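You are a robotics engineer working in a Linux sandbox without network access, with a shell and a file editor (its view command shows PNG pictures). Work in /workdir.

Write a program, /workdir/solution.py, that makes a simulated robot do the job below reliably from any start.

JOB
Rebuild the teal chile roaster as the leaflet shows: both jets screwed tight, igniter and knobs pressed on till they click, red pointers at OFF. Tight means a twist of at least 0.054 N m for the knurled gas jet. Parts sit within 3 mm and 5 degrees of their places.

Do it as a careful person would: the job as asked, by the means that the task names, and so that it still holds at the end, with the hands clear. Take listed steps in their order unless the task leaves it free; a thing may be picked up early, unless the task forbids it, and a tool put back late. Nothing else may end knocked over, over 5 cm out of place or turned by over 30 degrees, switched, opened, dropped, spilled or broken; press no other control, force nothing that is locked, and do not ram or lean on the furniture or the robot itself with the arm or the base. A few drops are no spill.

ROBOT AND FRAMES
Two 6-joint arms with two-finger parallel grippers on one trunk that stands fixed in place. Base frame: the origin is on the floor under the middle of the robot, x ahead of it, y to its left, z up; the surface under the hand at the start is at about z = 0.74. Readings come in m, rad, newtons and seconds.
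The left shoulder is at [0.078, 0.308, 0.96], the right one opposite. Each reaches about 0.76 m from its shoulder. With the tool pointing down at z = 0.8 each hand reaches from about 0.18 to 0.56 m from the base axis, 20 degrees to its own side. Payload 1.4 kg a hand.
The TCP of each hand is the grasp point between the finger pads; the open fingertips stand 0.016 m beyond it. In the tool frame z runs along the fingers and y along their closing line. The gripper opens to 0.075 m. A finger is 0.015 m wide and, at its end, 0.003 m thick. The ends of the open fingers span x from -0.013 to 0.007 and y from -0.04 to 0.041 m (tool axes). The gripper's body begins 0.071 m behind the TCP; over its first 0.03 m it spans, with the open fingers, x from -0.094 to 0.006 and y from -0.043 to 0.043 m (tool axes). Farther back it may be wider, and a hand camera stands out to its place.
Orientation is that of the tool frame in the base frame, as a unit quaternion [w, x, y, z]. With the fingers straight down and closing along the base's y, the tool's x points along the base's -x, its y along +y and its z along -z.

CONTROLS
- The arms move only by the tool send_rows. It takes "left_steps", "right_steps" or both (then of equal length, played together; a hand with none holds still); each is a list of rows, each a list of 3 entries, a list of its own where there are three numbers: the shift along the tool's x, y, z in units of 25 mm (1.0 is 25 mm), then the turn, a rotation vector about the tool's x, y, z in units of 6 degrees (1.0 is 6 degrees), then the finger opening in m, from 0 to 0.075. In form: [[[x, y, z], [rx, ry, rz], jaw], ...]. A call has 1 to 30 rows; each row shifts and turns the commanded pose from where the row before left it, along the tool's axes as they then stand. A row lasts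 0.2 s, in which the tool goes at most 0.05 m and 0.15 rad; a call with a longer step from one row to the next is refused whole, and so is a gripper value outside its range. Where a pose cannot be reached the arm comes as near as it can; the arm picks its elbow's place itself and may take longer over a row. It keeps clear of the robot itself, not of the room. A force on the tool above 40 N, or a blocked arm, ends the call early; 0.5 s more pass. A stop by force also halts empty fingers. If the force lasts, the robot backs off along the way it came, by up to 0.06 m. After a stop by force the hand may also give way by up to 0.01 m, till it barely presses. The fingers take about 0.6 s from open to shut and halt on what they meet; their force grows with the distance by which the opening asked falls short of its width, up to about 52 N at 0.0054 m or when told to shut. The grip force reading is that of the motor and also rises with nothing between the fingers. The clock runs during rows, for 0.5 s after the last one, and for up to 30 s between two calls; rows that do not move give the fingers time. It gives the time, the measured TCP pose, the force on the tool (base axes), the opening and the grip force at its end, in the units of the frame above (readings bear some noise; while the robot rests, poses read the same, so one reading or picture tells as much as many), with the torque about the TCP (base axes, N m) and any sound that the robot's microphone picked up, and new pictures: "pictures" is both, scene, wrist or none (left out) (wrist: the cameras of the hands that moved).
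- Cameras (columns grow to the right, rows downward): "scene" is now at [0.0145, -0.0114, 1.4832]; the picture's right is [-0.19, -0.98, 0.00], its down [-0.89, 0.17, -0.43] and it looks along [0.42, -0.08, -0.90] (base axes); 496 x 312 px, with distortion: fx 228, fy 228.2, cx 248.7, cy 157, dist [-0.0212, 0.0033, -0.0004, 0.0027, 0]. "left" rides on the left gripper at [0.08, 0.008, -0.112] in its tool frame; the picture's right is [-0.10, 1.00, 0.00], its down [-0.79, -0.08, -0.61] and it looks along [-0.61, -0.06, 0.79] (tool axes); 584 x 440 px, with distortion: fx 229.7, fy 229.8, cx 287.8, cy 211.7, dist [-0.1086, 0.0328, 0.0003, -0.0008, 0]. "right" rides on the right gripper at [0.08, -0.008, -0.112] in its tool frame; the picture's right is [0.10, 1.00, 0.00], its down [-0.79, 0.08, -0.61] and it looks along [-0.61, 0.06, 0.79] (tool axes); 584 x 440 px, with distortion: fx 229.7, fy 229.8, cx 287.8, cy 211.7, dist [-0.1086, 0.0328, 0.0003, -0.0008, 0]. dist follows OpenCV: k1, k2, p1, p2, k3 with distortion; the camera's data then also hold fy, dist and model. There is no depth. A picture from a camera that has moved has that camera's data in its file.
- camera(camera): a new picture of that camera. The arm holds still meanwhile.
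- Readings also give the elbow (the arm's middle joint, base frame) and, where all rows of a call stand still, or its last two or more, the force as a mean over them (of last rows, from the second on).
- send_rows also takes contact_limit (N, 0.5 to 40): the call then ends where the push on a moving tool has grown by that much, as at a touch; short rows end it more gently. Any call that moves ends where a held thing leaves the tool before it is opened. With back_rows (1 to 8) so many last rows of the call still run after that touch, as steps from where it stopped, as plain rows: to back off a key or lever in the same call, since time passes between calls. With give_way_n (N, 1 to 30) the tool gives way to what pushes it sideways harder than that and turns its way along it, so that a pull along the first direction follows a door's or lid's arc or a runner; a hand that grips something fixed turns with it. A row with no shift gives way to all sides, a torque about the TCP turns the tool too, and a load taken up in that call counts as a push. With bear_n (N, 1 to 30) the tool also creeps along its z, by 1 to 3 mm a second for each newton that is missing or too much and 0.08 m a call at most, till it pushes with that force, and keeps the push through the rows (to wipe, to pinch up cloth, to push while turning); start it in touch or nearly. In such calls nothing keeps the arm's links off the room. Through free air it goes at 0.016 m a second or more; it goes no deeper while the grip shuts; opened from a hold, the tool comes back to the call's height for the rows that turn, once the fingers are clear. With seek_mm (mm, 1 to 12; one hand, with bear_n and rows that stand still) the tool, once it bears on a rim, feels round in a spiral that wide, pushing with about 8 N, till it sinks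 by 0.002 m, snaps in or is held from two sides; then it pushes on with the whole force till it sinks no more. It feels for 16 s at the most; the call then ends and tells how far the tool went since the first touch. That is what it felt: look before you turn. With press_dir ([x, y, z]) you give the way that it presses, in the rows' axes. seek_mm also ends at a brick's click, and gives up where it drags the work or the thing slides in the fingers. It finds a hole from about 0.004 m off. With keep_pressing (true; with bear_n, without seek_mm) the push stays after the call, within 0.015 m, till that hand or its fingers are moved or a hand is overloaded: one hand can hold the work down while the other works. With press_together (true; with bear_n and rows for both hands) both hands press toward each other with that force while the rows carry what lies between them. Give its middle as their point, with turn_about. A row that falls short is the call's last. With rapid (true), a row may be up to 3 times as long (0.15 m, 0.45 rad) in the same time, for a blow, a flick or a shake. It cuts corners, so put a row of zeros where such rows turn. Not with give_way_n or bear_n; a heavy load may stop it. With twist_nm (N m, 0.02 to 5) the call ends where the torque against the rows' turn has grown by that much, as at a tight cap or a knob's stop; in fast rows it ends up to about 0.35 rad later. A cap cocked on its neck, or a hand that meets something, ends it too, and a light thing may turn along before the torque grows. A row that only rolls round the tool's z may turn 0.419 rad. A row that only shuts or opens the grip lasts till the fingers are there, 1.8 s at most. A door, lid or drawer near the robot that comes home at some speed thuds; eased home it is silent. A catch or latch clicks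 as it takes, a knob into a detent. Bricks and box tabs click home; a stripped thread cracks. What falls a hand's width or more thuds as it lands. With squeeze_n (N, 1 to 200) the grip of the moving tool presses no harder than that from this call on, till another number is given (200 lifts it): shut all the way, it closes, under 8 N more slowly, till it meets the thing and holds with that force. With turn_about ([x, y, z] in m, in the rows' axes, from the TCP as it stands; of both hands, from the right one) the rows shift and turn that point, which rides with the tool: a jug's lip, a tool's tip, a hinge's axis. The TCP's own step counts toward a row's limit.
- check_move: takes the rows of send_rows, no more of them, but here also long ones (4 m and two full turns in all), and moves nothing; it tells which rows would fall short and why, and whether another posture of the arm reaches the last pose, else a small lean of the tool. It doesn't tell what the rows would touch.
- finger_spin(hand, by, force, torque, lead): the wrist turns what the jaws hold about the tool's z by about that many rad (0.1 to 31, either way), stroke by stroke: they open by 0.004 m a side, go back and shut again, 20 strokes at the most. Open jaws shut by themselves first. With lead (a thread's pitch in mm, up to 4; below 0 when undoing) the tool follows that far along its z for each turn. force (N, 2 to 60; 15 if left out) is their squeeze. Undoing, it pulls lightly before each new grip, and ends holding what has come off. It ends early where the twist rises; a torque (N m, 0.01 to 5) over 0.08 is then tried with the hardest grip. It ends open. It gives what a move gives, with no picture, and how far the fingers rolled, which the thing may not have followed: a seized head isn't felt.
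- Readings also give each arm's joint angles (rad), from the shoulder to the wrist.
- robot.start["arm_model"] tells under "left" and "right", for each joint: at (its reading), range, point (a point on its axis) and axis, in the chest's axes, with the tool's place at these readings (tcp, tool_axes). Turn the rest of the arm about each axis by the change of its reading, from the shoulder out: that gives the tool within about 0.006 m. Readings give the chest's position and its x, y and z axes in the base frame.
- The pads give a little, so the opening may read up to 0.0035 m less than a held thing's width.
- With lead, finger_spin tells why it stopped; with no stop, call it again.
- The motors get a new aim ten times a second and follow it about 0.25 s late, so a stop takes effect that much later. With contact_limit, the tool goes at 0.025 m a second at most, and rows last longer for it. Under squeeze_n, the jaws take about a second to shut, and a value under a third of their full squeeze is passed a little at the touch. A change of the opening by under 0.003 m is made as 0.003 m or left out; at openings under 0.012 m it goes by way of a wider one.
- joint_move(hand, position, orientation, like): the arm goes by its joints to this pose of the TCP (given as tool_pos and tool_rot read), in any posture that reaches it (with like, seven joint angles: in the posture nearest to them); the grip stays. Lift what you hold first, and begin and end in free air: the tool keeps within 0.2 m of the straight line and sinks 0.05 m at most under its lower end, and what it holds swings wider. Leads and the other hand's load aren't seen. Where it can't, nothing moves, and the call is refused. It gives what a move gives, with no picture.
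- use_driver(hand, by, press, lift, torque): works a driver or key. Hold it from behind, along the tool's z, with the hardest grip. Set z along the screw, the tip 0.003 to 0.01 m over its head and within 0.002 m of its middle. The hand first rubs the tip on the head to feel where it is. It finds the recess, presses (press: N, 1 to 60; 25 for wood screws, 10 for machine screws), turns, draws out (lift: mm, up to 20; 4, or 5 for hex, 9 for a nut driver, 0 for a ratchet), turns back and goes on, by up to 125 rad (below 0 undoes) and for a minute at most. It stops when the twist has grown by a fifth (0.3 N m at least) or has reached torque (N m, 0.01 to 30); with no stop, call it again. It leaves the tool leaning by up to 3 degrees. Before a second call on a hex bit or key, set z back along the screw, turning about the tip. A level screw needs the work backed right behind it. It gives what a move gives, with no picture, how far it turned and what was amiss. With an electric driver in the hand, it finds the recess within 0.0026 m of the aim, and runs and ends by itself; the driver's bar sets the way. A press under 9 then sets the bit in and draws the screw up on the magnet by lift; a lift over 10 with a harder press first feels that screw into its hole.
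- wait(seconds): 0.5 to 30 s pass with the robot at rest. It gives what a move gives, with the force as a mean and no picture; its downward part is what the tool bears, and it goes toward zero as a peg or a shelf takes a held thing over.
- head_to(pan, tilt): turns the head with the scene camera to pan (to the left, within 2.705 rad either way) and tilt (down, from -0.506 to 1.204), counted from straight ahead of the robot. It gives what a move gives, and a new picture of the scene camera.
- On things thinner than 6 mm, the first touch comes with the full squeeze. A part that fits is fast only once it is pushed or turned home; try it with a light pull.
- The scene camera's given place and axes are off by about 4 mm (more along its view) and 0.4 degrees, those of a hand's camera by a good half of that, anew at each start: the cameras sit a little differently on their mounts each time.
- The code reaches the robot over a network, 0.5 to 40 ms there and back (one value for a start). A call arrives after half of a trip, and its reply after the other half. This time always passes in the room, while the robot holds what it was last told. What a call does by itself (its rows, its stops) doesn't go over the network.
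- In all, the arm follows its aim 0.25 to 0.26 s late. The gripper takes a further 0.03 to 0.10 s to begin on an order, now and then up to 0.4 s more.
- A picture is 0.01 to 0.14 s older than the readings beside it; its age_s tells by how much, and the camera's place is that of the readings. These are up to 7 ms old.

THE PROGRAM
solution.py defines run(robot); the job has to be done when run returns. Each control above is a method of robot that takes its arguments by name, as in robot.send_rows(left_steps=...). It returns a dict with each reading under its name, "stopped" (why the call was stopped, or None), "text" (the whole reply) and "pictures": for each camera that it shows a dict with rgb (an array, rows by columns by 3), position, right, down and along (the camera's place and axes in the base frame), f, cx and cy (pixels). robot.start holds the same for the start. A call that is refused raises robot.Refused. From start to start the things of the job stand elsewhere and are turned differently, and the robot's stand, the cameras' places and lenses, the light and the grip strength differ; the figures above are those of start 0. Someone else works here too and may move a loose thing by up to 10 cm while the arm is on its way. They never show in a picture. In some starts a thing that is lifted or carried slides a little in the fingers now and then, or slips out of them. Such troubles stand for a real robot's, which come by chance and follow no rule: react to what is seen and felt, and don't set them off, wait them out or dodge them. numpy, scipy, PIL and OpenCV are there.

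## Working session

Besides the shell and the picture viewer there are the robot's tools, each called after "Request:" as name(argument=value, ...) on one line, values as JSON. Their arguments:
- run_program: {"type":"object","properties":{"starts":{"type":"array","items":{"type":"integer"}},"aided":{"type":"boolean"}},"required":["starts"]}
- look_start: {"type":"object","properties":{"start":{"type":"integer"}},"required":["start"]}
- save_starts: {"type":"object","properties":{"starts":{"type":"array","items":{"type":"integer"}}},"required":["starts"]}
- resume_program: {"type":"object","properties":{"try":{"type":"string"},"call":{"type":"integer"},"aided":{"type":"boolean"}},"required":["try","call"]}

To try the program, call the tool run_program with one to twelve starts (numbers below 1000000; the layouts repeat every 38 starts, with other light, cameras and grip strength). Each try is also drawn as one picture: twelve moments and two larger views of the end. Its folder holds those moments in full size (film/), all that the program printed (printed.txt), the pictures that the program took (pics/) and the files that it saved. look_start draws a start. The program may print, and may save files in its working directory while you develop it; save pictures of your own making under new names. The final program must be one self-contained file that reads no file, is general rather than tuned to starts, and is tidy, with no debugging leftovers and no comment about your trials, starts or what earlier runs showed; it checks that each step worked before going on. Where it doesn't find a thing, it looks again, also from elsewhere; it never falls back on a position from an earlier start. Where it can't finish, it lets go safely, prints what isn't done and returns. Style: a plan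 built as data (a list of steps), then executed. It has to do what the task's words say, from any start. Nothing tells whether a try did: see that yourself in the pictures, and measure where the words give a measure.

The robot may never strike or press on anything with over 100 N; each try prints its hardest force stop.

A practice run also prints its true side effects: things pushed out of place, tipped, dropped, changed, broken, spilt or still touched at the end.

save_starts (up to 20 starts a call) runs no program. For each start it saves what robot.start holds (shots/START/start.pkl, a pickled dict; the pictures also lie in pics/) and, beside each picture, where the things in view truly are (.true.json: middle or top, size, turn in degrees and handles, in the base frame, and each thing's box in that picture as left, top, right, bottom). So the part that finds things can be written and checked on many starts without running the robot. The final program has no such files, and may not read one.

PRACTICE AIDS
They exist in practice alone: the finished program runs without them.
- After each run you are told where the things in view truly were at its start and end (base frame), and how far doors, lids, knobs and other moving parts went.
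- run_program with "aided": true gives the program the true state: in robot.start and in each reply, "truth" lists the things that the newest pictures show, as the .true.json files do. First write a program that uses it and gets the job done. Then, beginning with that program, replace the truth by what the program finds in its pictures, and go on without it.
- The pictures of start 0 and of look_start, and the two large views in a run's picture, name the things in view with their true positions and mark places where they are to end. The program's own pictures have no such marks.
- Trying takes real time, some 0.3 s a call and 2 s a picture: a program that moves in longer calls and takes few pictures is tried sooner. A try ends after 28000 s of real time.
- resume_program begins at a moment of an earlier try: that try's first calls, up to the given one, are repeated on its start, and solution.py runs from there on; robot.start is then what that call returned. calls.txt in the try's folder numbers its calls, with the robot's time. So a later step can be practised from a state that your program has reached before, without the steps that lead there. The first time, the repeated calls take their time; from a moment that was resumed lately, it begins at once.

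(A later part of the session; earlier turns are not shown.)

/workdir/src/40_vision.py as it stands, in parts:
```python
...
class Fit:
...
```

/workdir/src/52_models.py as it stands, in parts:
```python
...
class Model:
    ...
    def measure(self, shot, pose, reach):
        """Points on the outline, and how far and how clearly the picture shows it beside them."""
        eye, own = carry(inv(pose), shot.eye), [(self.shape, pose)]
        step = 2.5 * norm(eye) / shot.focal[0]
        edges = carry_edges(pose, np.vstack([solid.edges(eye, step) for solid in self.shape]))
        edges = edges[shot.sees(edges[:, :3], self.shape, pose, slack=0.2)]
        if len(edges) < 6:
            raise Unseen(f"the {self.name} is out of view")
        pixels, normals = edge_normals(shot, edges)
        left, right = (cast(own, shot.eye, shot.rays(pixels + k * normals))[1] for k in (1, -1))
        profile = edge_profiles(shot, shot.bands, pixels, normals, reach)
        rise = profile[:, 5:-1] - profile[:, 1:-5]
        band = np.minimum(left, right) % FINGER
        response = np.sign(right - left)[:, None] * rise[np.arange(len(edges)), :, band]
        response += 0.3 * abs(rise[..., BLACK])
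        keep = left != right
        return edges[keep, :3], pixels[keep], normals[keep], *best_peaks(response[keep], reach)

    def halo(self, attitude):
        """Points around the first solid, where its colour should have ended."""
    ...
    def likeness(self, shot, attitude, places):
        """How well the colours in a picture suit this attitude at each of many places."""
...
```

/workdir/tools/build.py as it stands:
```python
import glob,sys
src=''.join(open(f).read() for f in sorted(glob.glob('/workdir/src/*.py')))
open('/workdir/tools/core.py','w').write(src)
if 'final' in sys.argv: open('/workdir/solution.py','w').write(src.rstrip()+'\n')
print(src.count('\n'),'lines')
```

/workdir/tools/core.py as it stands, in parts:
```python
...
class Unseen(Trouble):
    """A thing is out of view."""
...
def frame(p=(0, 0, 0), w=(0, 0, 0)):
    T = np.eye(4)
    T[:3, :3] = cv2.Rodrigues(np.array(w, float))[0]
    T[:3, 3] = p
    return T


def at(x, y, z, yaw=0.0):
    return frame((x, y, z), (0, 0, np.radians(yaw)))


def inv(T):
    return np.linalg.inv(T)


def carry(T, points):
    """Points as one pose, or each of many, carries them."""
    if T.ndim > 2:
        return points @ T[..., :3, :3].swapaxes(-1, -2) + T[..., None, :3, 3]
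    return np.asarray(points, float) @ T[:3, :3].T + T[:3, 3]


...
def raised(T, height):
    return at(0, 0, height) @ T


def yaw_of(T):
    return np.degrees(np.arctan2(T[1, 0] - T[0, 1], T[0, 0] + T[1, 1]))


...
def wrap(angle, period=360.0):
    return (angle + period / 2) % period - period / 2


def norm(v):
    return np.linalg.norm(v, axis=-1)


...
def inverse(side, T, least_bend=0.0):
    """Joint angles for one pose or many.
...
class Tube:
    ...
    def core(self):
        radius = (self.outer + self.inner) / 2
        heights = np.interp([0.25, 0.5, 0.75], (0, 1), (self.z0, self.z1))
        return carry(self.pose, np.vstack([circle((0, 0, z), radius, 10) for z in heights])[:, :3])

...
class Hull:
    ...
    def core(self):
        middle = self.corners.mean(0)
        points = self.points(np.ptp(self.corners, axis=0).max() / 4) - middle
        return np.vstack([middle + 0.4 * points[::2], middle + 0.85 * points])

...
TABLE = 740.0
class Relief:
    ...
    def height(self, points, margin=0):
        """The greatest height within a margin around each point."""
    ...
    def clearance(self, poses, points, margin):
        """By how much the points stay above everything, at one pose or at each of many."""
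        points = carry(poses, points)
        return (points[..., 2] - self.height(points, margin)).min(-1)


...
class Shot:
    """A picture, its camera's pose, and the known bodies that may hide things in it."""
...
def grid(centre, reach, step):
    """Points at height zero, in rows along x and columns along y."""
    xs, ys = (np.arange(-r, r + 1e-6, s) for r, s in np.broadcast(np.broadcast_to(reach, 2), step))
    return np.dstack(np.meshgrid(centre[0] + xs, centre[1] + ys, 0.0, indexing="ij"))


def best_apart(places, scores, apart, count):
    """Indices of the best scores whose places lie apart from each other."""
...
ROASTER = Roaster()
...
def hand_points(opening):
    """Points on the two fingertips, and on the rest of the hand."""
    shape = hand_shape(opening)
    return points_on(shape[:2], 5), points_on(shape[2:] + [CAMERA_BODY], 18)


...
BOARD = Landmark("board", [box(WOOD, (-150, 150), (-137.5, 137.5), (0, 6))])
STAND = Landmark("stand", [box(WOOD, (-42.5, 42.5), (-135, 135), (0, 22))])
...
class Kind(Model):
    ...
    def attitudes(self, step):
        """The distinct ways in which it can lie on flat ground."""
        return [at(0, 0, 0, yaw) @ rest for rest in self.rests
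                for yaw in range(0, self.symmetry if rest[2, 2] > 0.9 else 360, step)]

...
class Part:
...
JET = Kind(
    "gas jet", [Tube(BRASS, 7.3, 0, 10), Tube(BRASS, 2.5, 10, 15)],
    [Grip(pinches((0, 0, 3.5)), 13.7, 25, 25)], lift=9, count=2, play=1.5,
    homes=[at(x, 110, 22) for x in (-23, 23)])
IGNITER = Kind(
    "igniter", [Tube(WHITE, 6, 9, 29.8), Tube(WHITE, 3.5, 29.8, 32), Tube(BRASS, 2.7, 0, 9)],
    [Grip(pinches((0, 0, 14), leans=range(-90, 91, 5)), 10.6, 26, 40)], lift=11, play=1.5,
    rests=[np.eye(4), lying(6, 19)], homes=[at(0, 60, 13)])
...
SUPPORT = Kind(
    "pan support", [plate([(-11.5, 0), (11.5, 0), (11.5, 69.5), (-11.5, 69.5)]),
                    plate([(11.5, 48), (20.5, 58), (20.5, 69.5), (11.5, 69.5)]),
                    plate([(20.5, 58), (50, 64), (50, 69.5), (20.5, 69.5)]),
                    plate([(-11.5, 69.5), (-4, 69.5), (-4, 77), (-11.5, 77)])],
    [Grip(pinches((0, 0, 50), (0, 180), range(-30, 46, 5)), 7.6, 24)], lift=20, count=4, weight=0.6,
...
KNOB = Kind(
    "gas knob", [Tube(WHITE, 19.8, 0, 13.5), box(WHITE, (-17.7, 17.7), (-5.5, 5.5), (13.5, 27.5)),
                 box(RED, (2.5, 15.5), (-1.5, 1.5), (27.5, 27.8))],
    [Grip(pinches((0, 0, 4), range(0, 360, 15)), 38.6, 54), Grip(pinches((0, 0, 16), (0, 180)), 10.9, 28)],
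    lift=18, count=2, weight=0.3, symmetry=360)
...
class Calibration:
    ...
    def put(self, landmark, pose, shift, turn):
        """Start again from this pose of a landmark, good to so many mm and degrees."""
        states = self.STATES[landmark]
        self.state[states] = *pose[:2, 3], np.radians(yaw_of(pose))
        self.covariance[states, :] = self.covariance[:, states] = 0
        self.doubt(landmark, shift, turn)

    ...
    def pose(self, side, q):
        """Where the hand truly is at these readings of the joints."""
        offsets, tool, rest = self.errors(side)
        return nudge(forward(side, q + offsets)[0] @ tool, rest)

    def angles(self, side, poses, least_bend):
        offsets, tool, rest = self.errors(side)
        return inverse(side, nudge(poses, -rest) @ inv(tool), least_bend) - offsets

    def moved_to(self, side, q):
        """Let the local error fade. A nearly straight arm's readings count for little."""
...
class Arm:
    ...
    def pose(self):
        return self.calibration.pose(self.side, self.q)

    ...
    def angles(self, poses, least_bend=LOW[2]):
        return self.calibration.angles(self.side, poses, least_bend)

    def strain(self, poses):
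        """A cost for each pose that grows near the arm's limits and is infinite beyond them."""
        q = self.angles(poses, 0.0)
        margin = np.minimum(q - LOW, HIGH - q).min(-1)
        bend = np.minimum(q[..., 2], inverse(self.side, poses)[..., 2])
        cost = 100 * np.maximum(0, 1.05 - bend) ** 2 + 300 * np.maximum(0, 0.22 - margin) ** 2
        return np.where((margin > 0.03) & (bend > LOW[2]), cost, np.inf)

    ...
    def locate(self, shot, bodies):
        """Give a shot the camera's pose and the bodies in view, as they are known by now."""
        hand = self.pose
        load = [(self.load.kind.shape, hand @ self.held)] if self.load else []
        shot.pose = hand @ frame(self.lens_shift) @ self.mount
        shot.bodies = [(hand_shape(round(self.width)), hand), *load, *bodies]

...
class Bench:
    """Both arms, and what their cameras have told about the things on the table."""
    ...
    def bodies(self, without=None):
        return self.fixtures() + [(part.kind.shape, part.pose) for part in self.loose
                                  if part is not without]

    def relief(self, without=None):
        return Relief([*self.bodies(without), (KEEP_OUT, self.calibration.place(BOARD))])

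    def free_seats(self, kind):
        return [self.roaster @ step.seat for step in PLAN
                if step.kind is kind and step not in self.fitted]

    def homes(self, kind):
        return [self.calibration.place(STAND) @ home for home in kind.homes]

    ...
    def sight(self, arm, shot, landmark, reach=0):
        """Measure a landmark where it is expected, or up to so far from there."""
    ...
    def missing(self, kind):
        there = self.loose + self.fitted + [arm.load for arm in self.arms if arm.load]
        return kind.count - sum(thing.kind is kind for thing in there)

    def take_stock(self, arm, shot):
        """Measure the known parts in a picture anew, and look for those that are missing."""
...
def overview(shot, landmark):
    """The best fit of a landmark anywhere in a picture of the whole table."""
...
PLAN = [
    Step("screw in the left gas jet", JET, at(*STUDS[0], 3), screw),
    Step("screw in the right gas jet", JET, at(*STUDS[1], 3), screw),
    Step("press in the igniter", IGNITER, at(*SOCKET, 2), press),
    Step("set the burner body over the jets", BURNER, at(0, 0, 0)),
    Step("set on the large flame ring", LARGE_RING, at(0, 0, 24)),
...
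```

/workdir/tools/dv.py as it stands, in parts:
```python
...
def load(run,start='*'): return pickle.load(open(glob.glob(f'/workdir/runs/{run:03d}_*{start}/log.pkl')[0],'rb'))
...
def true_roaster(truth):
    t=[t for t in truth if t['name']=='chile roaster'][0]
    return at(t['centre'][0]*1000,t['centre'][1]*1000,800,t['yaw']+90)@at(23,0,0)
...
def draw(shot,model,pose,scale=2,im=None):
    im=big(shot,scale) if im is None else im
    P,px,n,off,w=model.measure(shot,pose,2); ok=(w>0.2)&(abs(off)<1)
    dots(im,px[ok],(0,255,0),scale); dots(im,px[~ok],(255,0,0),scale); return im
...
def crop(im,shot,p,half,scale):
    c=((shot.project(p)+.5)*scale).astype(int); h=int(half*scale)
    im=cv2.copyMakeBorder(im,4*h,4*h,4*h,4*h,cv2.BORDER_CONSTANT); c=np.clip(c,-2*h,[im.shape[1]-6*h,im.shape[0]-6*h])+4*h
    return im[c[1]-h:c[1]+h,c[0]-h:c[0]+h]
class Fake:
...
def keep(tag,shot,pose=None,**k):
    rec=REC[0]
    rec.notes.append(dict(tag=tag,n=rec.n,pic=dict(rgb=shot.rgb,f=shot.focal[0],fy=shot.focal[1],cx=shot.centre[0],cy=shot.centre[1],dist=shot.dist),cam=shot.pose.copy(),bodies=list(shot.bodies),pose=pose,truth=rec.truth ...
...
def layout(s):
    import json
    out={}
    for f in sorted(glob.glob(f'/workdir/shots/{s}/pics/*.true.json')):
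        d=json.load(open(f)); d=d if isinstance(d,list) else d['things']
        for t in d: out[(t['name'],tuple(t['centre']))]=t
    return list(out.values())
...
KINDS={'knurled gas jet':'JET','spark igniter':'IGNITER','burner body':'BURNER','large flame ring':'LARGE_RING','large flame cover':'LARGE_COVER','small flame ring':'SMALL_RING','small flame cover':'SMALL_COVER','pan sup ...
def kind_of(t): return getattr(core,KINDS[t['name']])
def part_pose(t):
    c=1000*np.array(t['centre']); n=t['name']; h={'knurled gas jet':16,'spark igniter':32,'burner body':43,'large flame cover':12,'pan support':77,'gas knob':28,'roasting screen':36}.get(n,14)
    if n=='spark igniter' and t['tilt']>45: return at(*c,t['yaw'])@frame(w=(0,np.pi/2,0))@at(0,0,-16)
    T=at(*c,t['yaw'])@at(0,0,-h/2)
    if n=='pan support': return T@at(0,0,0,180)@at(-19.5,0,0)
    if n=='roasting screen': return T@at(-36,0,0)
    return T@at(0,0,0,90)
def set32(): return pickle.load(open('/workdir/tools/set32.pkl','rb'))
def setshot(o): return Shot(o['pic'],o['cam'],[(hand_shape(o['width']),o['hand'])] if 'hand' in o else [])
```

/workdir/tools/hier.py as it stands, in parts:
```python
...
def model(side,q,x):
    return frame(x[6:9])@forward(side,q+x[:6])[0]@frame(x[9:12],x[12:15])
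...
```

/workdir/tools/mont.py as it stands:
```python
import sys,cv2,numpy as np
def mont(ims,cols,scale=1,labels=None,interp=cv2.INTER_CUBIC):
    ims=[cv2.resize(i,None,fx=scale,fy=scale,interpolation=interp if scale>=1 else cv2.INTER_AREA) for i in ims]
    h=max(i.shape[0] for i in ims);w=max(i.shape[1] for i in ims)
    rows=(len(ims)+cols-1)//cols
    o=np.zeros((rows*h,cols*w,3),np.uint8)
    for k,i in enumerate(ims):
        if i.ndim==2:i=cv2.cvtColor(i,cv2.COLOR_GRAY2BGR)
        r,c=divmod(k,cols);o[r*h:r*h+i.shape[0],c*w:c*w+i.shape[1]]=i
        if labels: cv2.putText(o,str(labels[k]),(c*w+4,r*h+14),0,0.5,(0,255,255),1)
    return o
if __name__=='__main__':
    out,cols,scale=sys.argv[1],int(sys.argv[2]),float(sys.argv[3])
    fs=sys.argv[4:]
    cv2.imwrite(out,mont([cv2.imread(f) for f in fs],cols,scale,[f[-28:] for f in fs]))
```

View /workdir/v/a.png

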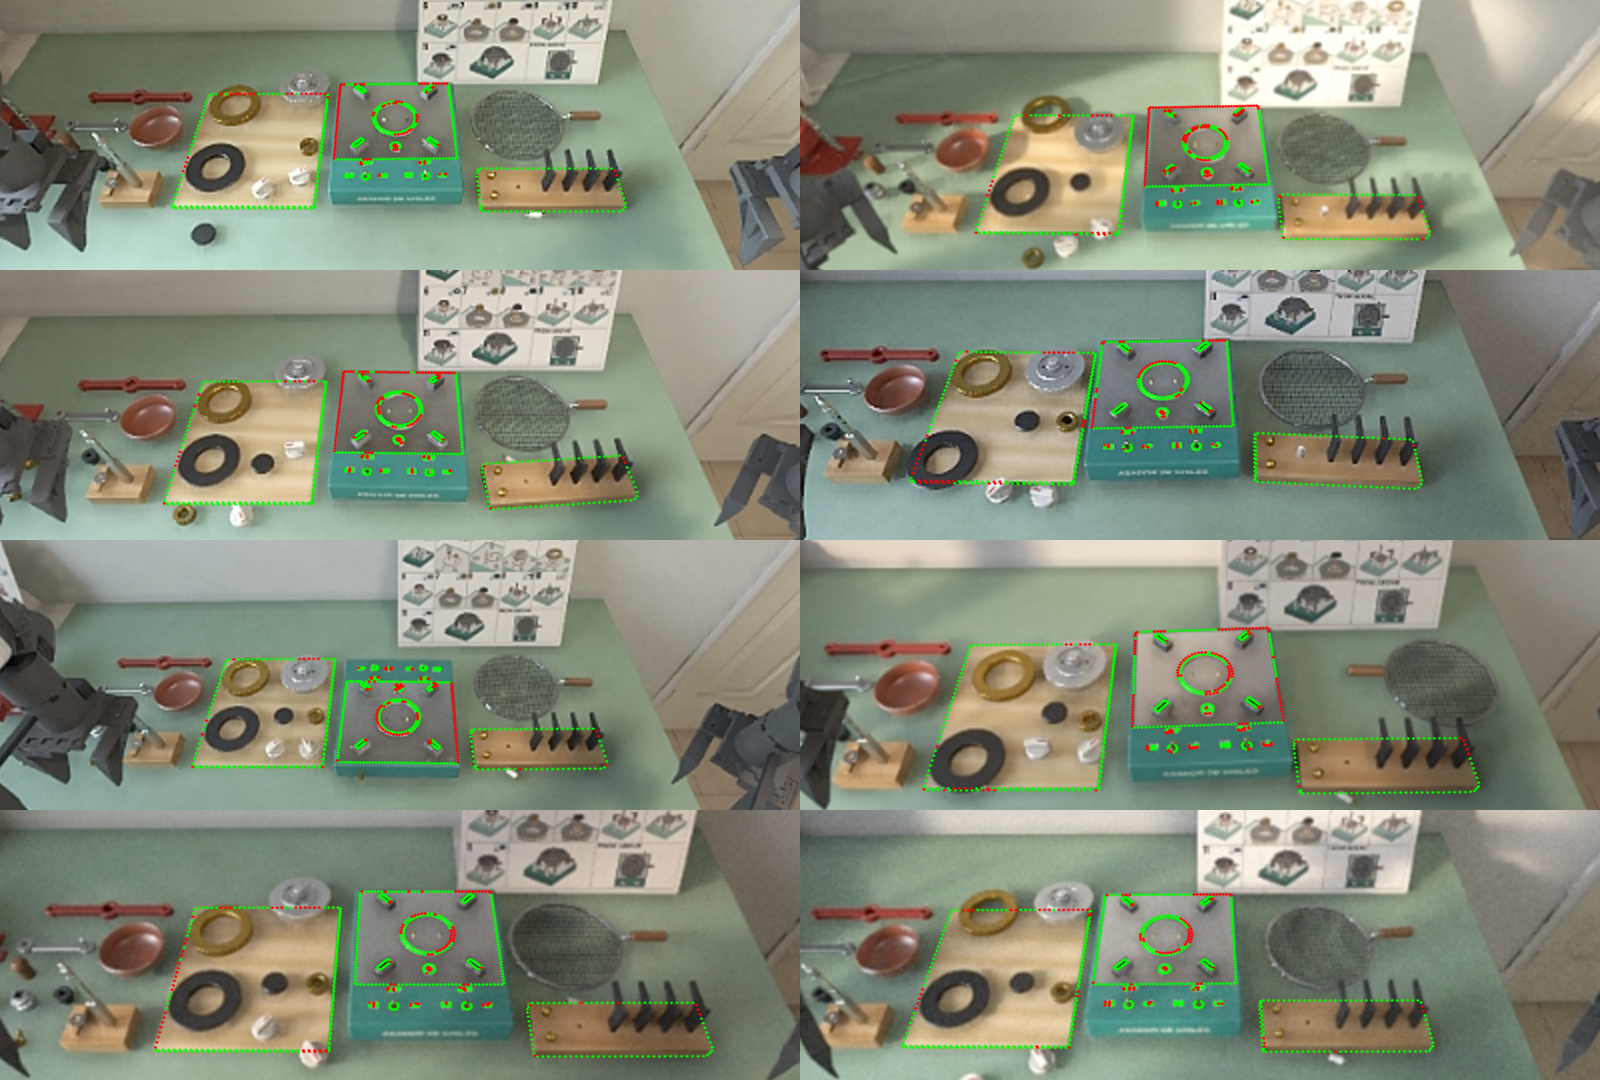

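```bash
cd /workdir; cat > src/82_route.py <<'E'
# ----------------------------------------------------- planning the grasps

EXTRA_MOVE = 25.0    # the cost of setting a part down once more
HOPELESS = 200.0


def hand_costs(arm, poses, opening, relief):
    """What it costs to bring the open hand down to each of these poses."""
    lean = np.degrees(np.arccos(np.clip(-poses[..., 2, 2], -1, 1)))
    cost = arm.strain(poses) + 0.5 * np.minimum(arm.strain(raised(poses, 25)), 100) + 0.15 * lean
    near = (cost < np.inf) & (lean < 66)
    tips, rest = hand_points(opening)
    for points, margin, room, price in ((tips, 1, 1.5, 100), (tips, 4, 0, 0.5),
                                        (rest, 4, 3, 30), (rest, 9, 15, 0.5)):
        lack = np.maximum(0, room - relief.clearance(poses[near], points, margin))
        cost[near] += price * np.minimum(lack, 10)
    return np.where(near, cost, np.inf)


class Route:
    """The cheapest way of a part to its seat, if need be with a new grasp on the way."""

    def __init__(self, bench, part, step):
        self.part, self.kind = part, part.kind
        self.relief, self.crowded = bench.relief(without=part), bench.relief()
        self.ways = list(itertools.product(bench.arms, self.kind.grips))
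        self.stations = [bench.roaster @ step.seat]
        self.solve()
        if self.cost > EXTRA_MOVE + 10:
            self.stations += self.spare_seats(bench) + self.spare_places(bench)
            self.solve()

    def spare_seats(self, bench):
        others = [other.pose for other in bench.loose if other is not self.part]
        return [seat @ at(0, 0, 0, turn) for seat in bench.free_seats(self.kind)
                if all(norm((seat - pose)[:3, 3]) > 20 for pose in others)
                for turn in self.kind.spare_turns]

    def spare_places(self, bench):
        """Poses on bare table near the robot."""
        radius = int(norm(self.kind.surface[:, :2]).max())
        places = grid((380, 0), (160, 420), 20).reshape(-1, 3) + (0, 0, TABLE)
        places = places[(self.relief.height(places, radius + 25) == TABLE) & (places[:, 0] > 180 + radius)]
        if len(places) == 0 or self.kind.spare_turns:
            return []
        crowding = sum(self.relief.height(places, radius + more) > TABLE for more in (50, 80))
        merit = -abs(places[:, 0] - 300) - abs(abs(places[:, 1]) - 200) / 2 - 60 * crowding
        return [frame(places[k]) @ attitude for k in best_apart(places, merit, 120, 5)
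                for attitude in self.kind.attitudes(30)]

    def costs(self, arm, grip, pose, grasps, relief):
        """Rows for the part's equal turns, and columns for the grasps."""
        return hand_costs(arm, pose @ self.kind.turns[:, None] @ grasps, grip.opening, relief)

    def solve(self):
        """Find what it costs to go on from each station, and the best first grasp."""
        tables = [np.array([self.costs(arm, grip, station, grip.poses, self.relief).min(0)
                            for station in self.stations]) for arm, grip in self.ways]
        self.onward = np.r_[0, np.full(len(self.stations) - 1, np.inf)]
        for _ in range(4):
            after = [(1.5 * table + self.onward[:, None]).min(0) for table in tables]
            again = np.min([(table + then).min(1) for table, then in zip(tables, after)], 0)
            self.onward = np.minimum(self.onward, again + EXTRA_MOVE)
        options = []
        for (arm, grip), then in zip(self.ways, after):
            cost = self.costs(arm, grip, self.part.pose, grip.poses, self.relief) + then
            turn, grasp = np.unravel_index(cost.argmin(), cost.shape)
            options.append((cost.min(), arm, grip, self.kind.turns[turn] @ grip.poses[grasp]))
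        self.cost, self.arm, self.grip, self.grasp = min(options, key=lambda option: option[0])

    def destination(self, arm):
        """Where to set down the part as it now sits in the hand, and at which of its equal turns."""
        cost = np.array([1.5 * self.costs(arm, arm.hold, station, inv(arm.held)[None], self.relief)[:, 0]
                         for station in self.stations]) + self.onward[:, None]
        station, turn = np.unravel_index(cost.argmin(), cost.shape)
        return cost.min(), self.stations[station], self.kind.turns[turn]


E
python tools/build.py
cat > tools/fake.py <<'E'
import sys; sys.path.insert(0,'/workdir/tools')
from dv import *
core.note=lambda *a:None
START=pickle.load(open('/workdir/shots/0/start.pkl','rb'))
def fake_bench(s,drag=True):
    b=Bench(Fake(START)); L=layout(s); c=b.calibration
    R=true_roaster(L)
    sc=[t for t in L if t['name']=='roasting screen']
    sup=[t for t in L if t['name']=='pan support']
    return b,L,R
if __name__=='__main__':
    for s in range(38):
        L=layout(s); from collections import Counter
        print(s,{k[:9]:v for k,v in Counter(t['name'] for t in L).items() if k in KINDNAMES or 'stand' in k})
E
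sed -i 's/^KINDS={/KINDNAMES={/; s/getattr(core,KINDS\[/getattr(core,KINDNAMES[/' tools/dv.py; python tools/fake.py | cut -c1-220 | head -40
```

```text
1423 lines
0 {'burner bo': 1, 'large fla': 1, 'small fla': 1, 'pan suppo': 4, 'roasting ': 1, 'knurled g': 2, 'spark ign': 1, 'gas knob': 2}
1 {'burner bo': 1, 'large fla': 1, 'small fla': 1, 'pan suppo': 4, 'roasting ': 1, 'knurled g': 2, 'spark ign': 1, 'gas knob': 2}
2 {'burner bo': 1, 'large fla': 1, 'small fla': 1, 'pan suppo': 4, 'roasting ': 1, 'knurled g': 2, 'spark ign': 1, 'gas knob': 2}
3 {'burner bo': 1, 'large fla': 1, 'small fla': 1, 'pan suppo': 4, 'roasting ': 1, 'knurled g': 2, 'spark ign': 1, 'gas knob': 2}
4 {'burner bo': 1, 'large fla': 1, 'small fla': 1, 'pan suppo': 4, 'roasting ': 1, 'knurled g': 2, 'spark ign': 1, 'gas knob': 2}
5 {'burner bo': 1, 'large fla': 1, 'small fla': 1, 'pan suppo': 4, 'roasting ': 1, 'knurled g': 2, 'spark ign': 1, 'gas knob': 2}
6 {'burner bo': 1, 'large fla': 1, 'small fla': 1, 'pan suppo': 4, 'roasting ': 1, 'knurled g': 2, 'gas knob': 2}
7 {'burner bo': 1, 'large fla': 1, 'small fla': 1, 'pan suppo': 4, 'roasting ': 1, 'knurled g': 2, 'spark ign': 1, 'gas knob': 2}
8 {'burner bo': 1, 'large fla': 1, 'small fla': 1, 'pan suppo': 4, 'roasting ': 1, 'knurled g': 2, 'spark ign': 1, 'gas knob': 2}
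9 {'burner bo': 1, 'large fla': 1, 'small fla': 1, 'pan suppo': 4, 'roasting ': 1, 'knurled g': 2, 'spark ign': 1, 'gas knob': 2}
10 {'burner bo': 1, 'large fla': 1, 'small fla': 1, 'pan suppo': 4, 'roasting ': 1, 'knurled g': 2, 'spark ign': 1, 'gas knob': 2}
11 {'burner bo': 1, 'large fla': 1, 'small fla': 1, 'pan suppo': 4, 'roasting ': 1, 'knurled g': 2, 'spark ign': 1, 'gas knob': 2}
12 {'burner bo': 1, 'large fla': 1, 'small fla': 1, 'pan suppo': 4, 'roasting ': 1, 'knurled g': 2, 'spark ign': 1, 'gas knob': 2}
13 {'burner bo': 1, 'large fla': 1, 'small fla': 1, 'pan suppo': 4, 'roasting ': 1, 'knurled g': 2, 'spark ign': 1, 'gas knob': 2}
14 {'burner bo': 1, 'large fla': 1, 'small fla': 1, 'pan suppo': 4, 'roasting ': 1, 'knurled g': 2, 'spark ign': 1, 'gas knob': 2}
15 {'burner bo': 1, 'large fla': 1, 'small fla': 1, 'pan suppo': 4, 'roasting ': 1, 'knurled g': 2, 'spark ign': 1, 'gas knob': 2}
16 {'burner bo': 1, 'large fla': 1, 'small fla': 1, 'pan suppo': 4, 'roasting ': 1, 'knurled g': 2, 'spark ign': 1, 'gas knob': 2}
17 {'burner bo': 1, 'large fla': 1, 'small fla': 1, 'pan suppo': 4, 'roasting ': 1, 'knurled g': 2, 'spark ign': 1, 'gas knob': 2}
18 {'burner bo': 1, 'large fla': 1, 'small fla': 1, 'pan suppo': 4, 'roasting ': 1, 'knurled g': 2, 'spark ign': 1, 'gas knob': 2}
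19 {'burner bo': 1, 'large fla': 1, 'small fla': 1, 'pan suppo': 4, 'roasting ': 1, 'knurled g': 2, 'spark ign': 1, 'gas knob': 2}
20 {'burner bo': 1, 'large fla': 1, 'small fla': 1, 'pan suppo': 4, 'roasting ': 1, 'knurled g': 2, 'spark ign': 1, 'gas knob': 2}
21 {'burner bo': 1, 'large fla': 1, 'small fla': 1, 'pan suppo': 4, 'roasting ': 1, 'knurled g': 1, 'gas knob': 2}
22 {'burner bo': 1, 'large fla': 1, 'small fla': 1, 'pan suppo': 4, 'roasting ': 1, 'knurled g': 2, 'spark ign': 1, 'gas knob': 2}
23 {'burner bo': 1, 'large fla': 1, 'small fla': 1, 'pan suppo': 3, 'roasting ': 1, 'knurled g': 2, 'spark ign': 1, 'gas knob': 2}
24 {'burner bo': 1, 'large fla': 1, 'small fla': 1, 'pan suppo': 4, 'roasting ': 1, 'knurled g': 2, 'spark ign': 1, 'gas knob': 2}
25 {'burner bo': 1, 'large fla': 1, 'small fla': 1, 'pan suppo': 4, 'roasting ': 1, 'knurled g': 2, 'spark ign': 1, 'gas knob': 2}
26 {'burner bo': 1, 'large fla': 1, 'small fla': 1, 'pan suppo': 4, 'roasting ': 1, 'knurled g': 2, 'spark ign': 1, 'gas knob': 2}
27 {'burner bo': 1, 'large fla': 1, 'small fla': 1, 'pan suppo': 4, 'roasting ': 1, 'knurled g': 2, 'spark ign': 1, 'gas knob': 2, 'parts sta': 1}
28 {'burner bo': 1, 'large fla': 1, 'small fla': 1, 'pan suppo': 4, 'roasting ': 1, 'knurled g': 2, 'spark ign': 1, 'gas knob': 2}
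29 {'burner bo': 1, 'large fla': 1, 'small fla': 1, 'pan suppo': 4, 'roasting ': 1, 'knurled g': 2, 'spark ign': 1, 'gas knob': 2}
30 {'burner bo': 1, 'large fla': 1, 'small fla': 1, 'pan suppo': 4, 'roasting ': 1, 'knurled g': 2, 'spark ign': 1, 'gas knob': 2}
31 {'burner bo': 1, 'large fla': 1, 'small fla': 1, 'pan suppo': 4, 'roasting ': 1, 'knurled g': 2, 'spark ign': 1, 'gas knob': 2}
32 {'burner bo': 1, 'large fla': 1, 'small fla': 1, 'pan suppo': 4, 'roasting ': 1, 'knurled g': 2, 'spark ign': 1, 'gas knob': 2}
33 {'burner bo': 1, 'large fla': 1, 'small fla': 1, 'pan suppo': 4, 'roasting ': 1, 'knurled g': 2, 'spark ign': 1, 'gas knob': 2}
34 {'burner bo': 1, 'large fla': 1, 'small fla': 1, 'pan suppo': 4, 'roasting ': 1, 'knurled g': 2, 'gas knob': 2}
35 {'burner bo': 1, 'large fla': 1, 'small fla': 1, 'pan suppo': 4, 'roasting ': 1, 'knurled g': 1, 'gas knob': 2}
36 {'burner bo': 1, 'large fla': 1, 'small fla': 1, 'pan suppo': 4, 'roasting ': 1, 'knurled g': 2, 'gas knob': 2}
37 {'burner bo': 1, 'large fla': 1, 'small fla': 1, 'pan suppo': 4, 'roasting ': 1, 'knurled g': 2, 'spark ign': 1, 'gas knob': 2}
```

```bash
cd /workdir; cat > tools/fake.py <<'E'
import sys; sys.path.insert(0,'/workdir/tools')
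from dv import *
core.note=lambda *a:None
START=pickle.load(open('/workdir/shots/0/start.pkl','rb'))
def fake_bench(s,drag=True,L=None):
    b=Bench(Fake(START)); L=L or layout(s); c=b.calibration; rng=np.random.default_rng(s)
    R=true_roaster(L)
    if drag: R[0,3]=345 if abs(yaw_of(R))<90 else 320
    c.put(ROASTER,R,1,1)
    sup=sorted([part_pose(t) for t in L if t['name']=='pan support'],key=lambda T:T[1,3])
    S=sup[0]@at(0,109,-6); S=at(*S[:2,3],740,wrap(yaw_of(S),180)); c.put(STAND,S,1,1); c.put(BOARD,at(S[0,3]+112,S[1,3]+590,740),1,1)
    for t in L:
        if t['name'] in KINDNAMES:
            T=part_pose(t); k=kind_of(t)
            if k is IGNITER and t['tilt']>45: T=at(*(1000*np.array(t['centre'][:2])),740,rng.uniform(0,360))@k.rests[1]
            if k is KNOB: T=T@at(0,0,0,rng.choice([0,180]))
            if k is not SUPPORT: b.loose.append(Part(k,T))
    b.loose+=[Part(SUPPORT,h) for h in b.homes(SUPPORT)]
    for k in(JET,IGNITER):
        for h in b.homes(k):
            if b.missing(k) and all(norm((p.pose-h)[:3,3])>10 for p in b.loose): b.loose.append(Part(k,h))
    return b
def lean(T): return np.degrees(np.arccos(-T[2,2]))
if __name__=='__main__':
    for s in map(int,sys.argv[1:]):
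        b=fake_bench(s); out=[]; t0=time.time()
        for step in PLAN:
            txt=''
            for n in range(5):
                r=min((Route(b,p,step) for p in b.loose if p.kind is step.kind),key=lambda r:r.cost)
                if r.cost>HOPELESS: txt+=' FAIL%.0f'%r.cost; break
                a=r.arm; W=r.part.pose@r.grasp; a.hold=r.grip; a.held=inv(r.grasp)
                c,st,turn=r.destination(a)
                txt+=('%.0f'%r.cost if n==0 else '+')+a.side[0].upper()+'%.0f/%.1f'%(lean(W),a.angles(W)[2])
                r.part.pose=st
                if st is r.stations[0]: break
            b.loose.remove(r.part); b.fitted.append(step); out.append(txt)
        print(s,' '.join(out),'t%.0f'%(time.time()-t0),flush=True)
E
(python tools/fake.py $(seq 0 18) > /tmp/f1.txt 2>&1 &) ; python tools/fake.py $(seq 19 37) > /tmp/f2.txt 2>&1; sleep 5; cat /tmp/f1.txt /tmp/f2.txt
```

```text
0 0R0/1.1 0R0/1.1 0R0/1.1 19L50/1.1 22L45/0.9 0L0/1.1 9L25/1.0 0L0/1.8 30R5/1.0+L0/1.3 3R5/1.0 4R10/1.1 4R10/1.0 0L0/1.1 1L0/1.5 15R37/1.0 t4
1 0R0/1.1 0R0/1.1 178R45/2.3 128L55/0.3+L0/1.7 40L45/0.7 0L0/1.1 11L30/1.0 0L0/1.6 27R5/1.0+L0/1.6 2R5/1.0 3R5/1.0 4R10/1.1 0L0/1.2 6L15/1.1 14R36/1.0 t6
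2 0R0/1.3 0R0/1.1 0R0/1.2 15L40/1.1 14L35/1.0 0L0/1.4 4L0/1.0 0L0/1.1 25R0/1.2+L0/1.6 0R0/1.2 0R0/1.2 0R0/1.1 0L0/1.8 0L0/1.4 10R27/1.2 t4
3 0R0/1.4 0R0/1.1  FAIL1060 17L45/1.0 18L40/0.9 0L0/1.3 11L30/1.2 9L20/1.1 30R0/1.2+R10/1.6 6R0/1.1 2R0/1.0 3R5/1.0 0L0/1.1 7L10/1.5 11R27/1.0 t5
4 0R0/1.3 0R0/1.1 0R0/1.2 15L40/1.1 28L50/0.9 0L0/1.3 3L0/2.0 0L0/1.2 25R0/1.2+L0/1.5 0R0/1.2 0R0/1.2 0R0/1.2 0L0/1.4 0L0/1.9 10R27/1.1 t4
5 0R0/1.1 0R0/1.1 0R0/1.1 24L55/0.9 23L45/0.9 0L0/1.1 3L0/1.7 12L30/1.0 27R5/1.0+L0/1.5 2R5/1.0 3R5/1.0 4R10/1.1 0L0/1.2 0L0/1.1 14R36/1.1 t4
6 0R0/1.3 0R0/1.1 0R0/1.3 24L55/0.9 14L35/1.0 0L0/1.3 4L0/1.7 0L0/1.2 25R0/1.2+L0/1.5 0R0/1.2 0R0/1.2 0R0/1.1 0L0/1.7 5L10/1.0 10R27/1.2 t4
7 2R0/1.2 6R5/0.9 0R0/1.1 19L50/1.0 27L45/0.8 0L0/1.4 9L25/1.1 9L20/1.0 27R5/1.0+L0/1.5 9R5/1.0 26R0/0.8 4R10/1.1 3L5/1.7 4L10/1.6 14R36/1.0 t4
8 1R0/1.2 3R0/1.0 0R0/1.2 32L55/0.8 25L50/1.0 0L0/1.2 11L30/1.2 9L20/1.0 27R5/1.0+L0/1.4 5R5/1.0 15R5/1.0 3R5/1.0 0L0/1.3 0L0/1.1 14R36/1.0 t4
9 0R0/1.3 0R0/1.1  FAIL1082 15L40/1.1 14L35/1.0 0L0/1.3 4L0/1.0 0L0/1.1 0R0/1.2 0R0/1.2 0R0/1.2 34R25/1.8+L0/1.2 15L40/1.9 6L15/1.5 42R35/0.9 t4
10 0R0/1.3 0R0/1.1 120R0/0.9+R25/2.2 19L50/1.1 14L35/1.0 0L0/1.3 8L20/1.0 0L0/1.1 25R0/1.2+L0/1.5 0R0/1.2 0R0/1.2 0R0/1.2 0L0/1.3 2L5/1.8 10R27/1.2 t5
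19 1R0/1.2 5R5/1.0 0R0/1.1 19L50/1.0 42L45/0.7 0L0/1.2 9L25/1.1 9L20/1.0 28R5/1.0+L0/1.5 10R5/1.0 19R5/1.0 4R10/1.1 0L0/1.4 2L5/1.4 14R36/1.0 t4
20 2R0/1.2 3R0/1.0  FAIL1060 23L50/0.9  FAIL320 0L0/1.1 11L30/1.2 0L0/1.1 27R5/1.0+L0/1.5 8R5/1.0 23R0/0.8 3R5/1.0 0L0/1.6 0L0/1.0 14R36/1.0 t5
21 0R0/1.4 0R0/1.1 0R0/1.3 16L40/1.0 13L35/1.0 0L0/1.3 7L10/1.0 2L5/2.1 32R0/1.2+R15/1.4 0R0/1.2 0R0/1.1 0R0/1.0 0L0/1.4 0L0/1.5 10R27/1.1 t4
22 0R0/1.1 0R0/1.1 0R0/1.1 62L55/0.6 20L45/0.9 0L0/1.5 4L0/1.3 9L25/1.1 29R5/1.0+L0/1.3 3R5/1.0 4R10/1.1 4R10/1.0 0L0/1.2 12L30/1.0 14R36/1.0 t5
23 0R0/1.1 0R0/1.1  FAIL971 29L55/0.9 24L45/0.9 0L0/1.0 13L35/1.1 9L25/1.1 4R5/1.0 4R10/1.0 16R10/0.9 73R20/1.1+L0/0.7 25L0/1.2+R0/1.1 33L20/1.1 28R46/0.9 t8
24 0R0/1.4 0R0/1.1  FAIL1067 17L45/1.0 13L35/1.0 0L0/1.5 9L20/2.2 8L20/1.0 31R0/1.2+R15/1.6 8R5/0.9 0R0/1.0 2R5/1.1 0L0/1.5 21L15/0.9 10R27/1.0 t5
25 9R20/1.5 0R0/1.1  FAIL1061 22L50/0.9 21L45/0.9 0L0/1.8 3L0/1.0 8L20/1.1 25R0/1.1+L0/1.5 31R0/1.2+L15/1.6 25R0/1.2+L0/1.6 0R0/1.2 0L0/1.6 2L5/1.7 10R27/1.2 t6
26 9R25/1.4 8R20/1.0 173R45/2.1 19L50/1.0 28L50/0.9 0L0/1.1 9L25/1.1 9L25/1.1 27R5/1.0+L0/1.6 33R5/1.0+L10/1.6 28R5/1.0+L0/1.6 4R10/1.1 0L0/1.8 5L10/1.5 14R36/1.0 t6
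Traceback (most recent call last):
  File "/workdir/tools/fake.py", line 30, in <module>
    r=min((Route(b,p,step) for p in b.loose if p.kind is step.kind),key=lambda r:r.cost)
ValueError: min() iterable argument is empty
```

```bash
cd /workdir; cat /tmp/f1.txt | tail -9 | cut -c1-230; cat > tools/t_det.py <<'E'
import sys; sys.path.insert(0,'/workdir/tools')
from fake import *
S=set32(); res=[]; ims=[]; lab=[]
starts=list(map(int,sys.argv[1:]))
for s in starts:
    sc=[o for o in S if o['s']==s and o['tag']=='scene'][0]
    b=fake_bench(s,False,L=None); b.loose=[]; c=b.calibration
    c.put(BOARD,overview(setshot(sc),BOARD).pose,3,.5)
    for side in SHOULDER: c.covariance[np.ix_(*[c.STATES[side]]*2)]*=0.02
    truth=[t for t in sc['truth'] if t['name'] in KINDNAMES]
    for i,o in enumerate(S):
        if o['s']!=s or o['tag'] not in('survey','close'): continue
        arm=b.arms[o['side']=='right']; arm.q=inverse(arm.side,o['hand']); arm.width=o['width']; arm.mount=inv(o['hand'])@o['cam']
        c.state[c.STATES[arm.side]]=0; c.moved_to(arm.side,arm.q); c.state[c.STATES[arm.side]]=0
        sh=Shot(o['pic'],None); arm.locate(sh,b.bodies()); log=[]
        core.note=lambda tag,*a:log.append((tag,a))
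        t0=time.time()
        ok=[l.name for l in LANDMARKS if b.sight(arm,sh,l)]
        b.take_stock(arm,sh)
        txt=[]
        for tag,a in log:
            f=a[2]
            if tag.startswith('sight'): txt.append('%s %.2f/%d s%.0f'%(tag[6:],f.score,f.count,a[4])); continue
            k=a[1]; cand=[t for t in truth if kind_of(t) is k]
            mid=carry(f.pose,(k.surface.min(0)+k.surface.max(0))/2)
            d=min([norm(mid[:2]-1000*np.array(t['centre'][:2])) for t in cand]+[999])
            res.append((k.name,f.score,d,f.count,i))
            if (d<6)!=(f.score>k.enough) and (d<6 or f.score>k.enough):
                txt.append('!%s %.2f/%d d%.0f'%(k.name,f.score,f.count,d)); ims.append(crop(draw(sh,k,f.pose,3),sh,mid,45,3)[...,::-1]); lab.append('%d %s %.2f d%.0f'%(i,k.name[:13],f.score,d))
        print(s,i,o['side'],o['tag'],len(b.loose),'t%.1f'%(time.time()-t0),'; '.join(txt),flush=True)
    print('   missing',[(k.name,b.missing(k)) for k in KINDS if b.missing(k)],[(p.kind.name[:9],fmt(p.pose), np.round(p.pose[:3,2],1)) for p in b.loose if p.pose[2,2]<0.999])
if ims: cv2.imwrite('/workdir/v/det%d.png'%starts[0],mont(ims[:42],7,1,lab))
pickle.dump(res,open('/tmp/det%d.pkl'%starts[0],'wb'))
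E
(python tools/t_det.py 1 4 6 7 > /tmp/d1.txt 2>&1 &); python tools/t_det.py 9 11 12 17 > /tmp/d2.txt 2>&1; sleep 8; cut -c1-250 /tmp/d1.txt
```

```text
10 0R0/1.3 0R0/1.1 120R0/0.9+R25/2.2 19L50/1.1 14L35/1.0 0L0/1.3 8L20/1.0 0L0/1.1 25R0/1.2+L0/1.5 0R0/1.2 0R0/1.2 0R0/1.2 0L0/1.3 2L5/1.8 10R27/1.2 t5
11 0R0/1.3 0R0/1.1  FAIL1061 15L40/1.1 12L30/1.0 0L0/1.6 4L0/1.0 2L0/0.9 25R0/1.2+L0/1.5 0R0/1.2 0R0/1.2 0R0/1.2 0L0/1.1 0L0/1.4 19R27/0.8 t5
12 0R0/1.4 0R0/1.1  FAIL1034 24L55/0.9 13L35/1.0 0L0/1.3 7L5/0.9 0L0/1.0 27R0/1.2+L0/1.3 0R0/1.2 0R0/1.1 0R0/1.0 0L0/1.2 4L10/1.6 10R27/1.1 t5
13 0R0/1.3 0R0/1.1  FAIL965 16L40/1.0 14L35/1.0 0L0/1.3 3L0/1.0 0L0/2.1 25R0/1.2+L0/1.5 0R0/1.2 0R0/1.2 0R0/1.1 0L0/1.2 2L5/1.6 10R27/1.2 t5
14 0R0/1.3 0R0/1.1 0R0/1.2 15L40/1.1 21L45/1.0 0L0/1.3 3L0/1.6 0L0/1.0 25R0/1.2+L0/1.6 0R0/1.2 0R0/1.2 0R0/1.2 0L0/1.8 5L10/1.3 10R27/1.1 t4
15 0R0/1.3 0R0/1.1 0R0/1.2 15L40/1.1 20L45/1.0 0L0/1.3 4L0/1.0 0L0/1.8 25R0/1.2+L0/1.5 0R0/1.2 0R0/1.2 0R0/1.2 0L0/1.5 0L0/1.4 10R27/1.1 t4
16 0R0/1.3 0R0/1.1 0R0/1.2 22L50/0.9 14L35/1.0 0L0/1.4 7L5/0.9 0L0/2.0 25R0/1.2+L0/1.6 0R0/1.2 0R0/1.2 0R0/1.1 0L0/1.1 0L0/1.3 10R27/1.2 t4
17 1R0/1.2 0R0/1.2  FAIL1060 22L55/0.9 25L45/0.9 0L0/1.5 3L0/1.1 0L0/1.1 25R0/1.2+L0/1.4 2R0/1.2 6R5/1.1 0R0/1.2 1L0/2.1 4L10/1.9 10R27/1.1 t5
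18 0R0/1.4 0R0/1.1  FAIL1070 19L45/0.9 27L50/0.9 0L0/1.1 11L30/1.2 8L15/1.0 31R0/1.2+R15/1.6 3R0/1.1 0R0/1.1 2R5/1.1 0L0/1.6 6L15/1.3 11R27/1.0 t5
1 2 left survey 4 t16.6 roaster 0.70/215 s1; board 0.73/237 s6; !large flame cover 0.25/198 d6; !large flame cover 0.40/170 d6; !burner body 0.48/99 d7; !burner body 0.89/77 d8
1 3 left survey 7 t4.9 roaster 0.69/284 s9; board 0.88/192 s8; stand 0.90/10 s1
1 4 left close 7 t4.0 board 0.80/144 s1
1 5 left close 8 t5.6 roaster 0.78/45 s2; board 0.98/134 s2; !igniter 0.61/24 d702
```

```bash
cd /workdir; cut -c1-250 /tmp/d2.txt | tail; sleep 200; cut -c1-250 /tmp/d1.txt
```

```text
    fits.append(self.examine(arm, shot, kind, guess))
                ~~~~~~~~~~~~^^^^^^^^^^^^^^^^^^^^^^^^
  File "/workdir/tools/core.py", line 1242, in examine
    fit = fit_edges(shot, kind, pose, doubt + arm.spread_at(pose[:3, 3]), reaches)
  File "/workdir/tools/core.py", line 453, in fit_edges
    points, pixels, normals, offset, weight = model.measure(shot, pose, reach)
                                              ~~~~~~~~~~~~~^^^^^^^^^^^^^^^^^^^
  File "/workdir/tools/core.py", line 641, in measure
    raise Unseen(f"the {self.name} is out of view")
core.Unseen: the gas jet is out of view
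1 2 left survey 4 t16.6 roaster 0.70/215 s1; board 0.73/237 s6; !large flame cover 0.25/198 d6; !large flame cover 0.40/170 d6; !burner body 0.48/99 d7; !burner body 0.89/77 d8
1 3 left survey 7 t4.9 roaster 0.69/284 s9; board 0.88/192 s8; stand 0.90/10 s1
1 4 left close 7 t4.0 board 0.80/144 s1
1 5 left close 8 t5.6 roaster 0.78/45 s2; board 0.98/134 s2; !igniter 0.61/24 d702
1 6 left close 8 t6.8 roaster 0.60/242 s1; board 0.93/141 s1
1 7 left close 8 t1.7 roaster 0.56/118 s1; board 1.00/92 s4
1 8 left close 10 t5.1 roaster 0.74/265 s1; board 0.97/244 s3; !gas jet 0.48/17 d368; !gas jet 0.57/7 d592
1 9 left close 10 t2.8 roaster 0.66/278 s5; board 0.95/214 s7; !igniter 0.49/16 d699
1 12 right survey 13 t3.2 roaster 0.63/269 s7; board 0.90/21 s3; stand 0.88/225 s2
1 13 right survey 14 t4.3 roaster 0.72/154 s1; stand 0.92/105 s7
1 14 right close 15 t0.9 roaster 0.64/194 s4; board 0.79/29 s1; stand 0.90/210 s4
1 15 right close 14 t1.2 roaster 0.69/279 s3; board 1.00/12 s1; stand 0.94/176 s1; !pan support 0.51/40 d36
1 16 right close 14 t1.6 roaster 0.61/350 s9; stand 0.99/203 s1
1 17 right close 14 t1.9 roaster 0.72/334 s12; stand 0.95/261 s3
1 18 right close 15 t1.9 roaster 0.69/268 s19; stand 0.91/258 s4
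   missing [] [('burner bo', '(759.9 207.9 746.2 | yaw 79.0 tilt 6.4)', array([0.1, 0. , 1. ])), ('igniter', '(569.5 420.2 752.0 | yaw -0.2 tilt 90.0)', array([ 1., -0.,  0.]))]
4 22 left survey 3 t14.7 roaster 0.71/166 s2; board 0.52/256 s8
4 23 left survey 8 t9.0 roaster 0.81/325 s7; board 0.88/227 s11; stand 1.00/9 s1; !igniter 0.54/25 d648
Traceback (most recent call last):
  File "/workdir/tools/t_det.py", line 19, in <module>
    b.take_stock(arm,sh)
    ~~~~~~~~~~~~^^^^^^^^
  File "/workdir/tools/core.py", line 1264, in take_stock
    self.admit(arm, shot, kind, guesses)
    ~~~~~~~~~~^^^^^^^^^^^^^^^^^^^^^^^^^^
  File "/workdir/tools/core.py", line 1278, in admit
    fits.append(self.examine(arm, shot, kind, guess))
                ~~~~~~~~~~~~^^^^^^^^^^^^^^^^^^^^^^^^
  File "/workdir/tools/core.py", line 1242, in examine
    fit = fit_edges(shot, kind, pose, doubt + arm.spread_at(pose[:3, 3]), reaches)
  File "/workdir/tools/core.py", line 453, in fit_edges
    points, pixels, normals, offset, weight = model.measure(shot, pose, reach)
                                              ~~~~~~~~~~~~~^^^^^^^^^^^^^^^^^^^
  File "/workdir/tools/core.py", line 641, in measure
    raise Unseen(f"the {self.name} is out of view")
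core.Unseen: the gas jet is out of view
```

```bash
cd /workdir; python - <<'E'
p='/workdir/src/40_vision.py'; s=open(p).read()
s=s.replace('''        points, pixels, normals, offset, weight = model.measure(shot, pose, reach)
''','''        try:
            points, pixels, normals, offset, weight = model.measure(shot, pose, reach)
        except Unseen:
            return Fit(guess, 0.0, 0, 0 * prior)
''')
open(p,'w').write(s)
p='/workdir/src/52_models.py'; s=open(p).read()
s=s.replace('''        keep = left != right
''','''        keep = left != right
        if keep.sum() < 6:
            raise Unseen(f"the {self.name} is hidden")
''')
open(p,'w').write(s)
p='/workdir/tools/t_det.py'; s=open(p).read()
s=s.replace("res.append((k.name,f.score,d,f.count,i))","lk=k.likeness(sh,f.pose,np.zeros((1,3)))[0]; res.append((k.name,f.score,d,f.count,i,lk,norm(mid-sh.eye)))")
s=s.replace("'%d %s %.2f d%.0f'%(i,k.name[:13],f.score,d)","'%d %s %.2f L%.2f d%.0f'%(i,k.name[:9],f.score,lk,d)").replace("(d<6)","(d<9)").replace("d<6 or","d<9 or")
s=s.replace("b.take_stock(arm,sh)","b.take_stock(arm,sh); b.loose=[p for p in b.loose if min([norm(carry(p.pose,(p.kind.surface.min(0)+p.kind.surface.max(0))/2)[:2]-1000*np.array(t['centre'][:2])) for t in truth if kind_of(t) is p.kind]+[999])<12]")
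open(p,'w').write(s)
E
python tools/build.py; (python tools/t_det.py 1 4 6 7 > /tmp/d1.txt 2>&1 &); timeout 570 python tools/t_det.py 9 11 12 17 > /tmp/d2.txt 2>&1; sleep 1; grep -h missing /tmp/d1.txt /tmp/d2.txt | cut -c1-400
```

```text
1428 lines
   missing [] [('burner bo', '(759.9 207.9 746.2 | yaw 79.0 tilt 6.4)', array([0.1, 0. , 1. ])), ('igniter', '(442.7 -280.7 746.0 | yaw 89.9 tilt 90.0)', array([0., 1., 0.]))]
   missing [('roasting screen', 1), ('pan support', 4), ('igniter', 1), ('gas jet', 2)] []
   missing [('burner body', 1)] [('igniter', '(509.9 -209.4 746.0 | yaw -127.5 tilt 90.0)', array([-0.6, -0.8,  0. ]))]
   missing [('roasting screen', 1), ('pan support', 4), ('igniter', 1), ('gas jet', 2)] []
   missing [('roasting screen', 1)] [('igniter', '(378.6 -241.5 746.0 | yaw 47.5 tilt 90.0)', array([0.7, 0.7, 0. ]))]
   missing [('roasting screen', 1)] [('burner bo', '(715.0 180.0 746.5 | yaw 144.9 tilt 6.2)', array([ 0.1, -0. ,  1. ])), ('gas knob', '(403.0 128.4 745.1 | yaw -143.6 tilt 13.7)', array([-0.2, -0. ,  1. ])), ('igniter', '(494.3 -310.1 746.0 | yaw 76.6 tilt 90.0)', array([0.2, 1. , 0. ]))]
   missing [] [('burner bo', '(709.8 255.8 747.0 | yaw 79.8 tilt 7.1)', array([0.1, 0. , 1. ])), ('igniter', '(395.7 -207.9 746.0 | yaw -113.2 tilt 90.0)', array([-0.4, -0.9,  0. ]))]
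```

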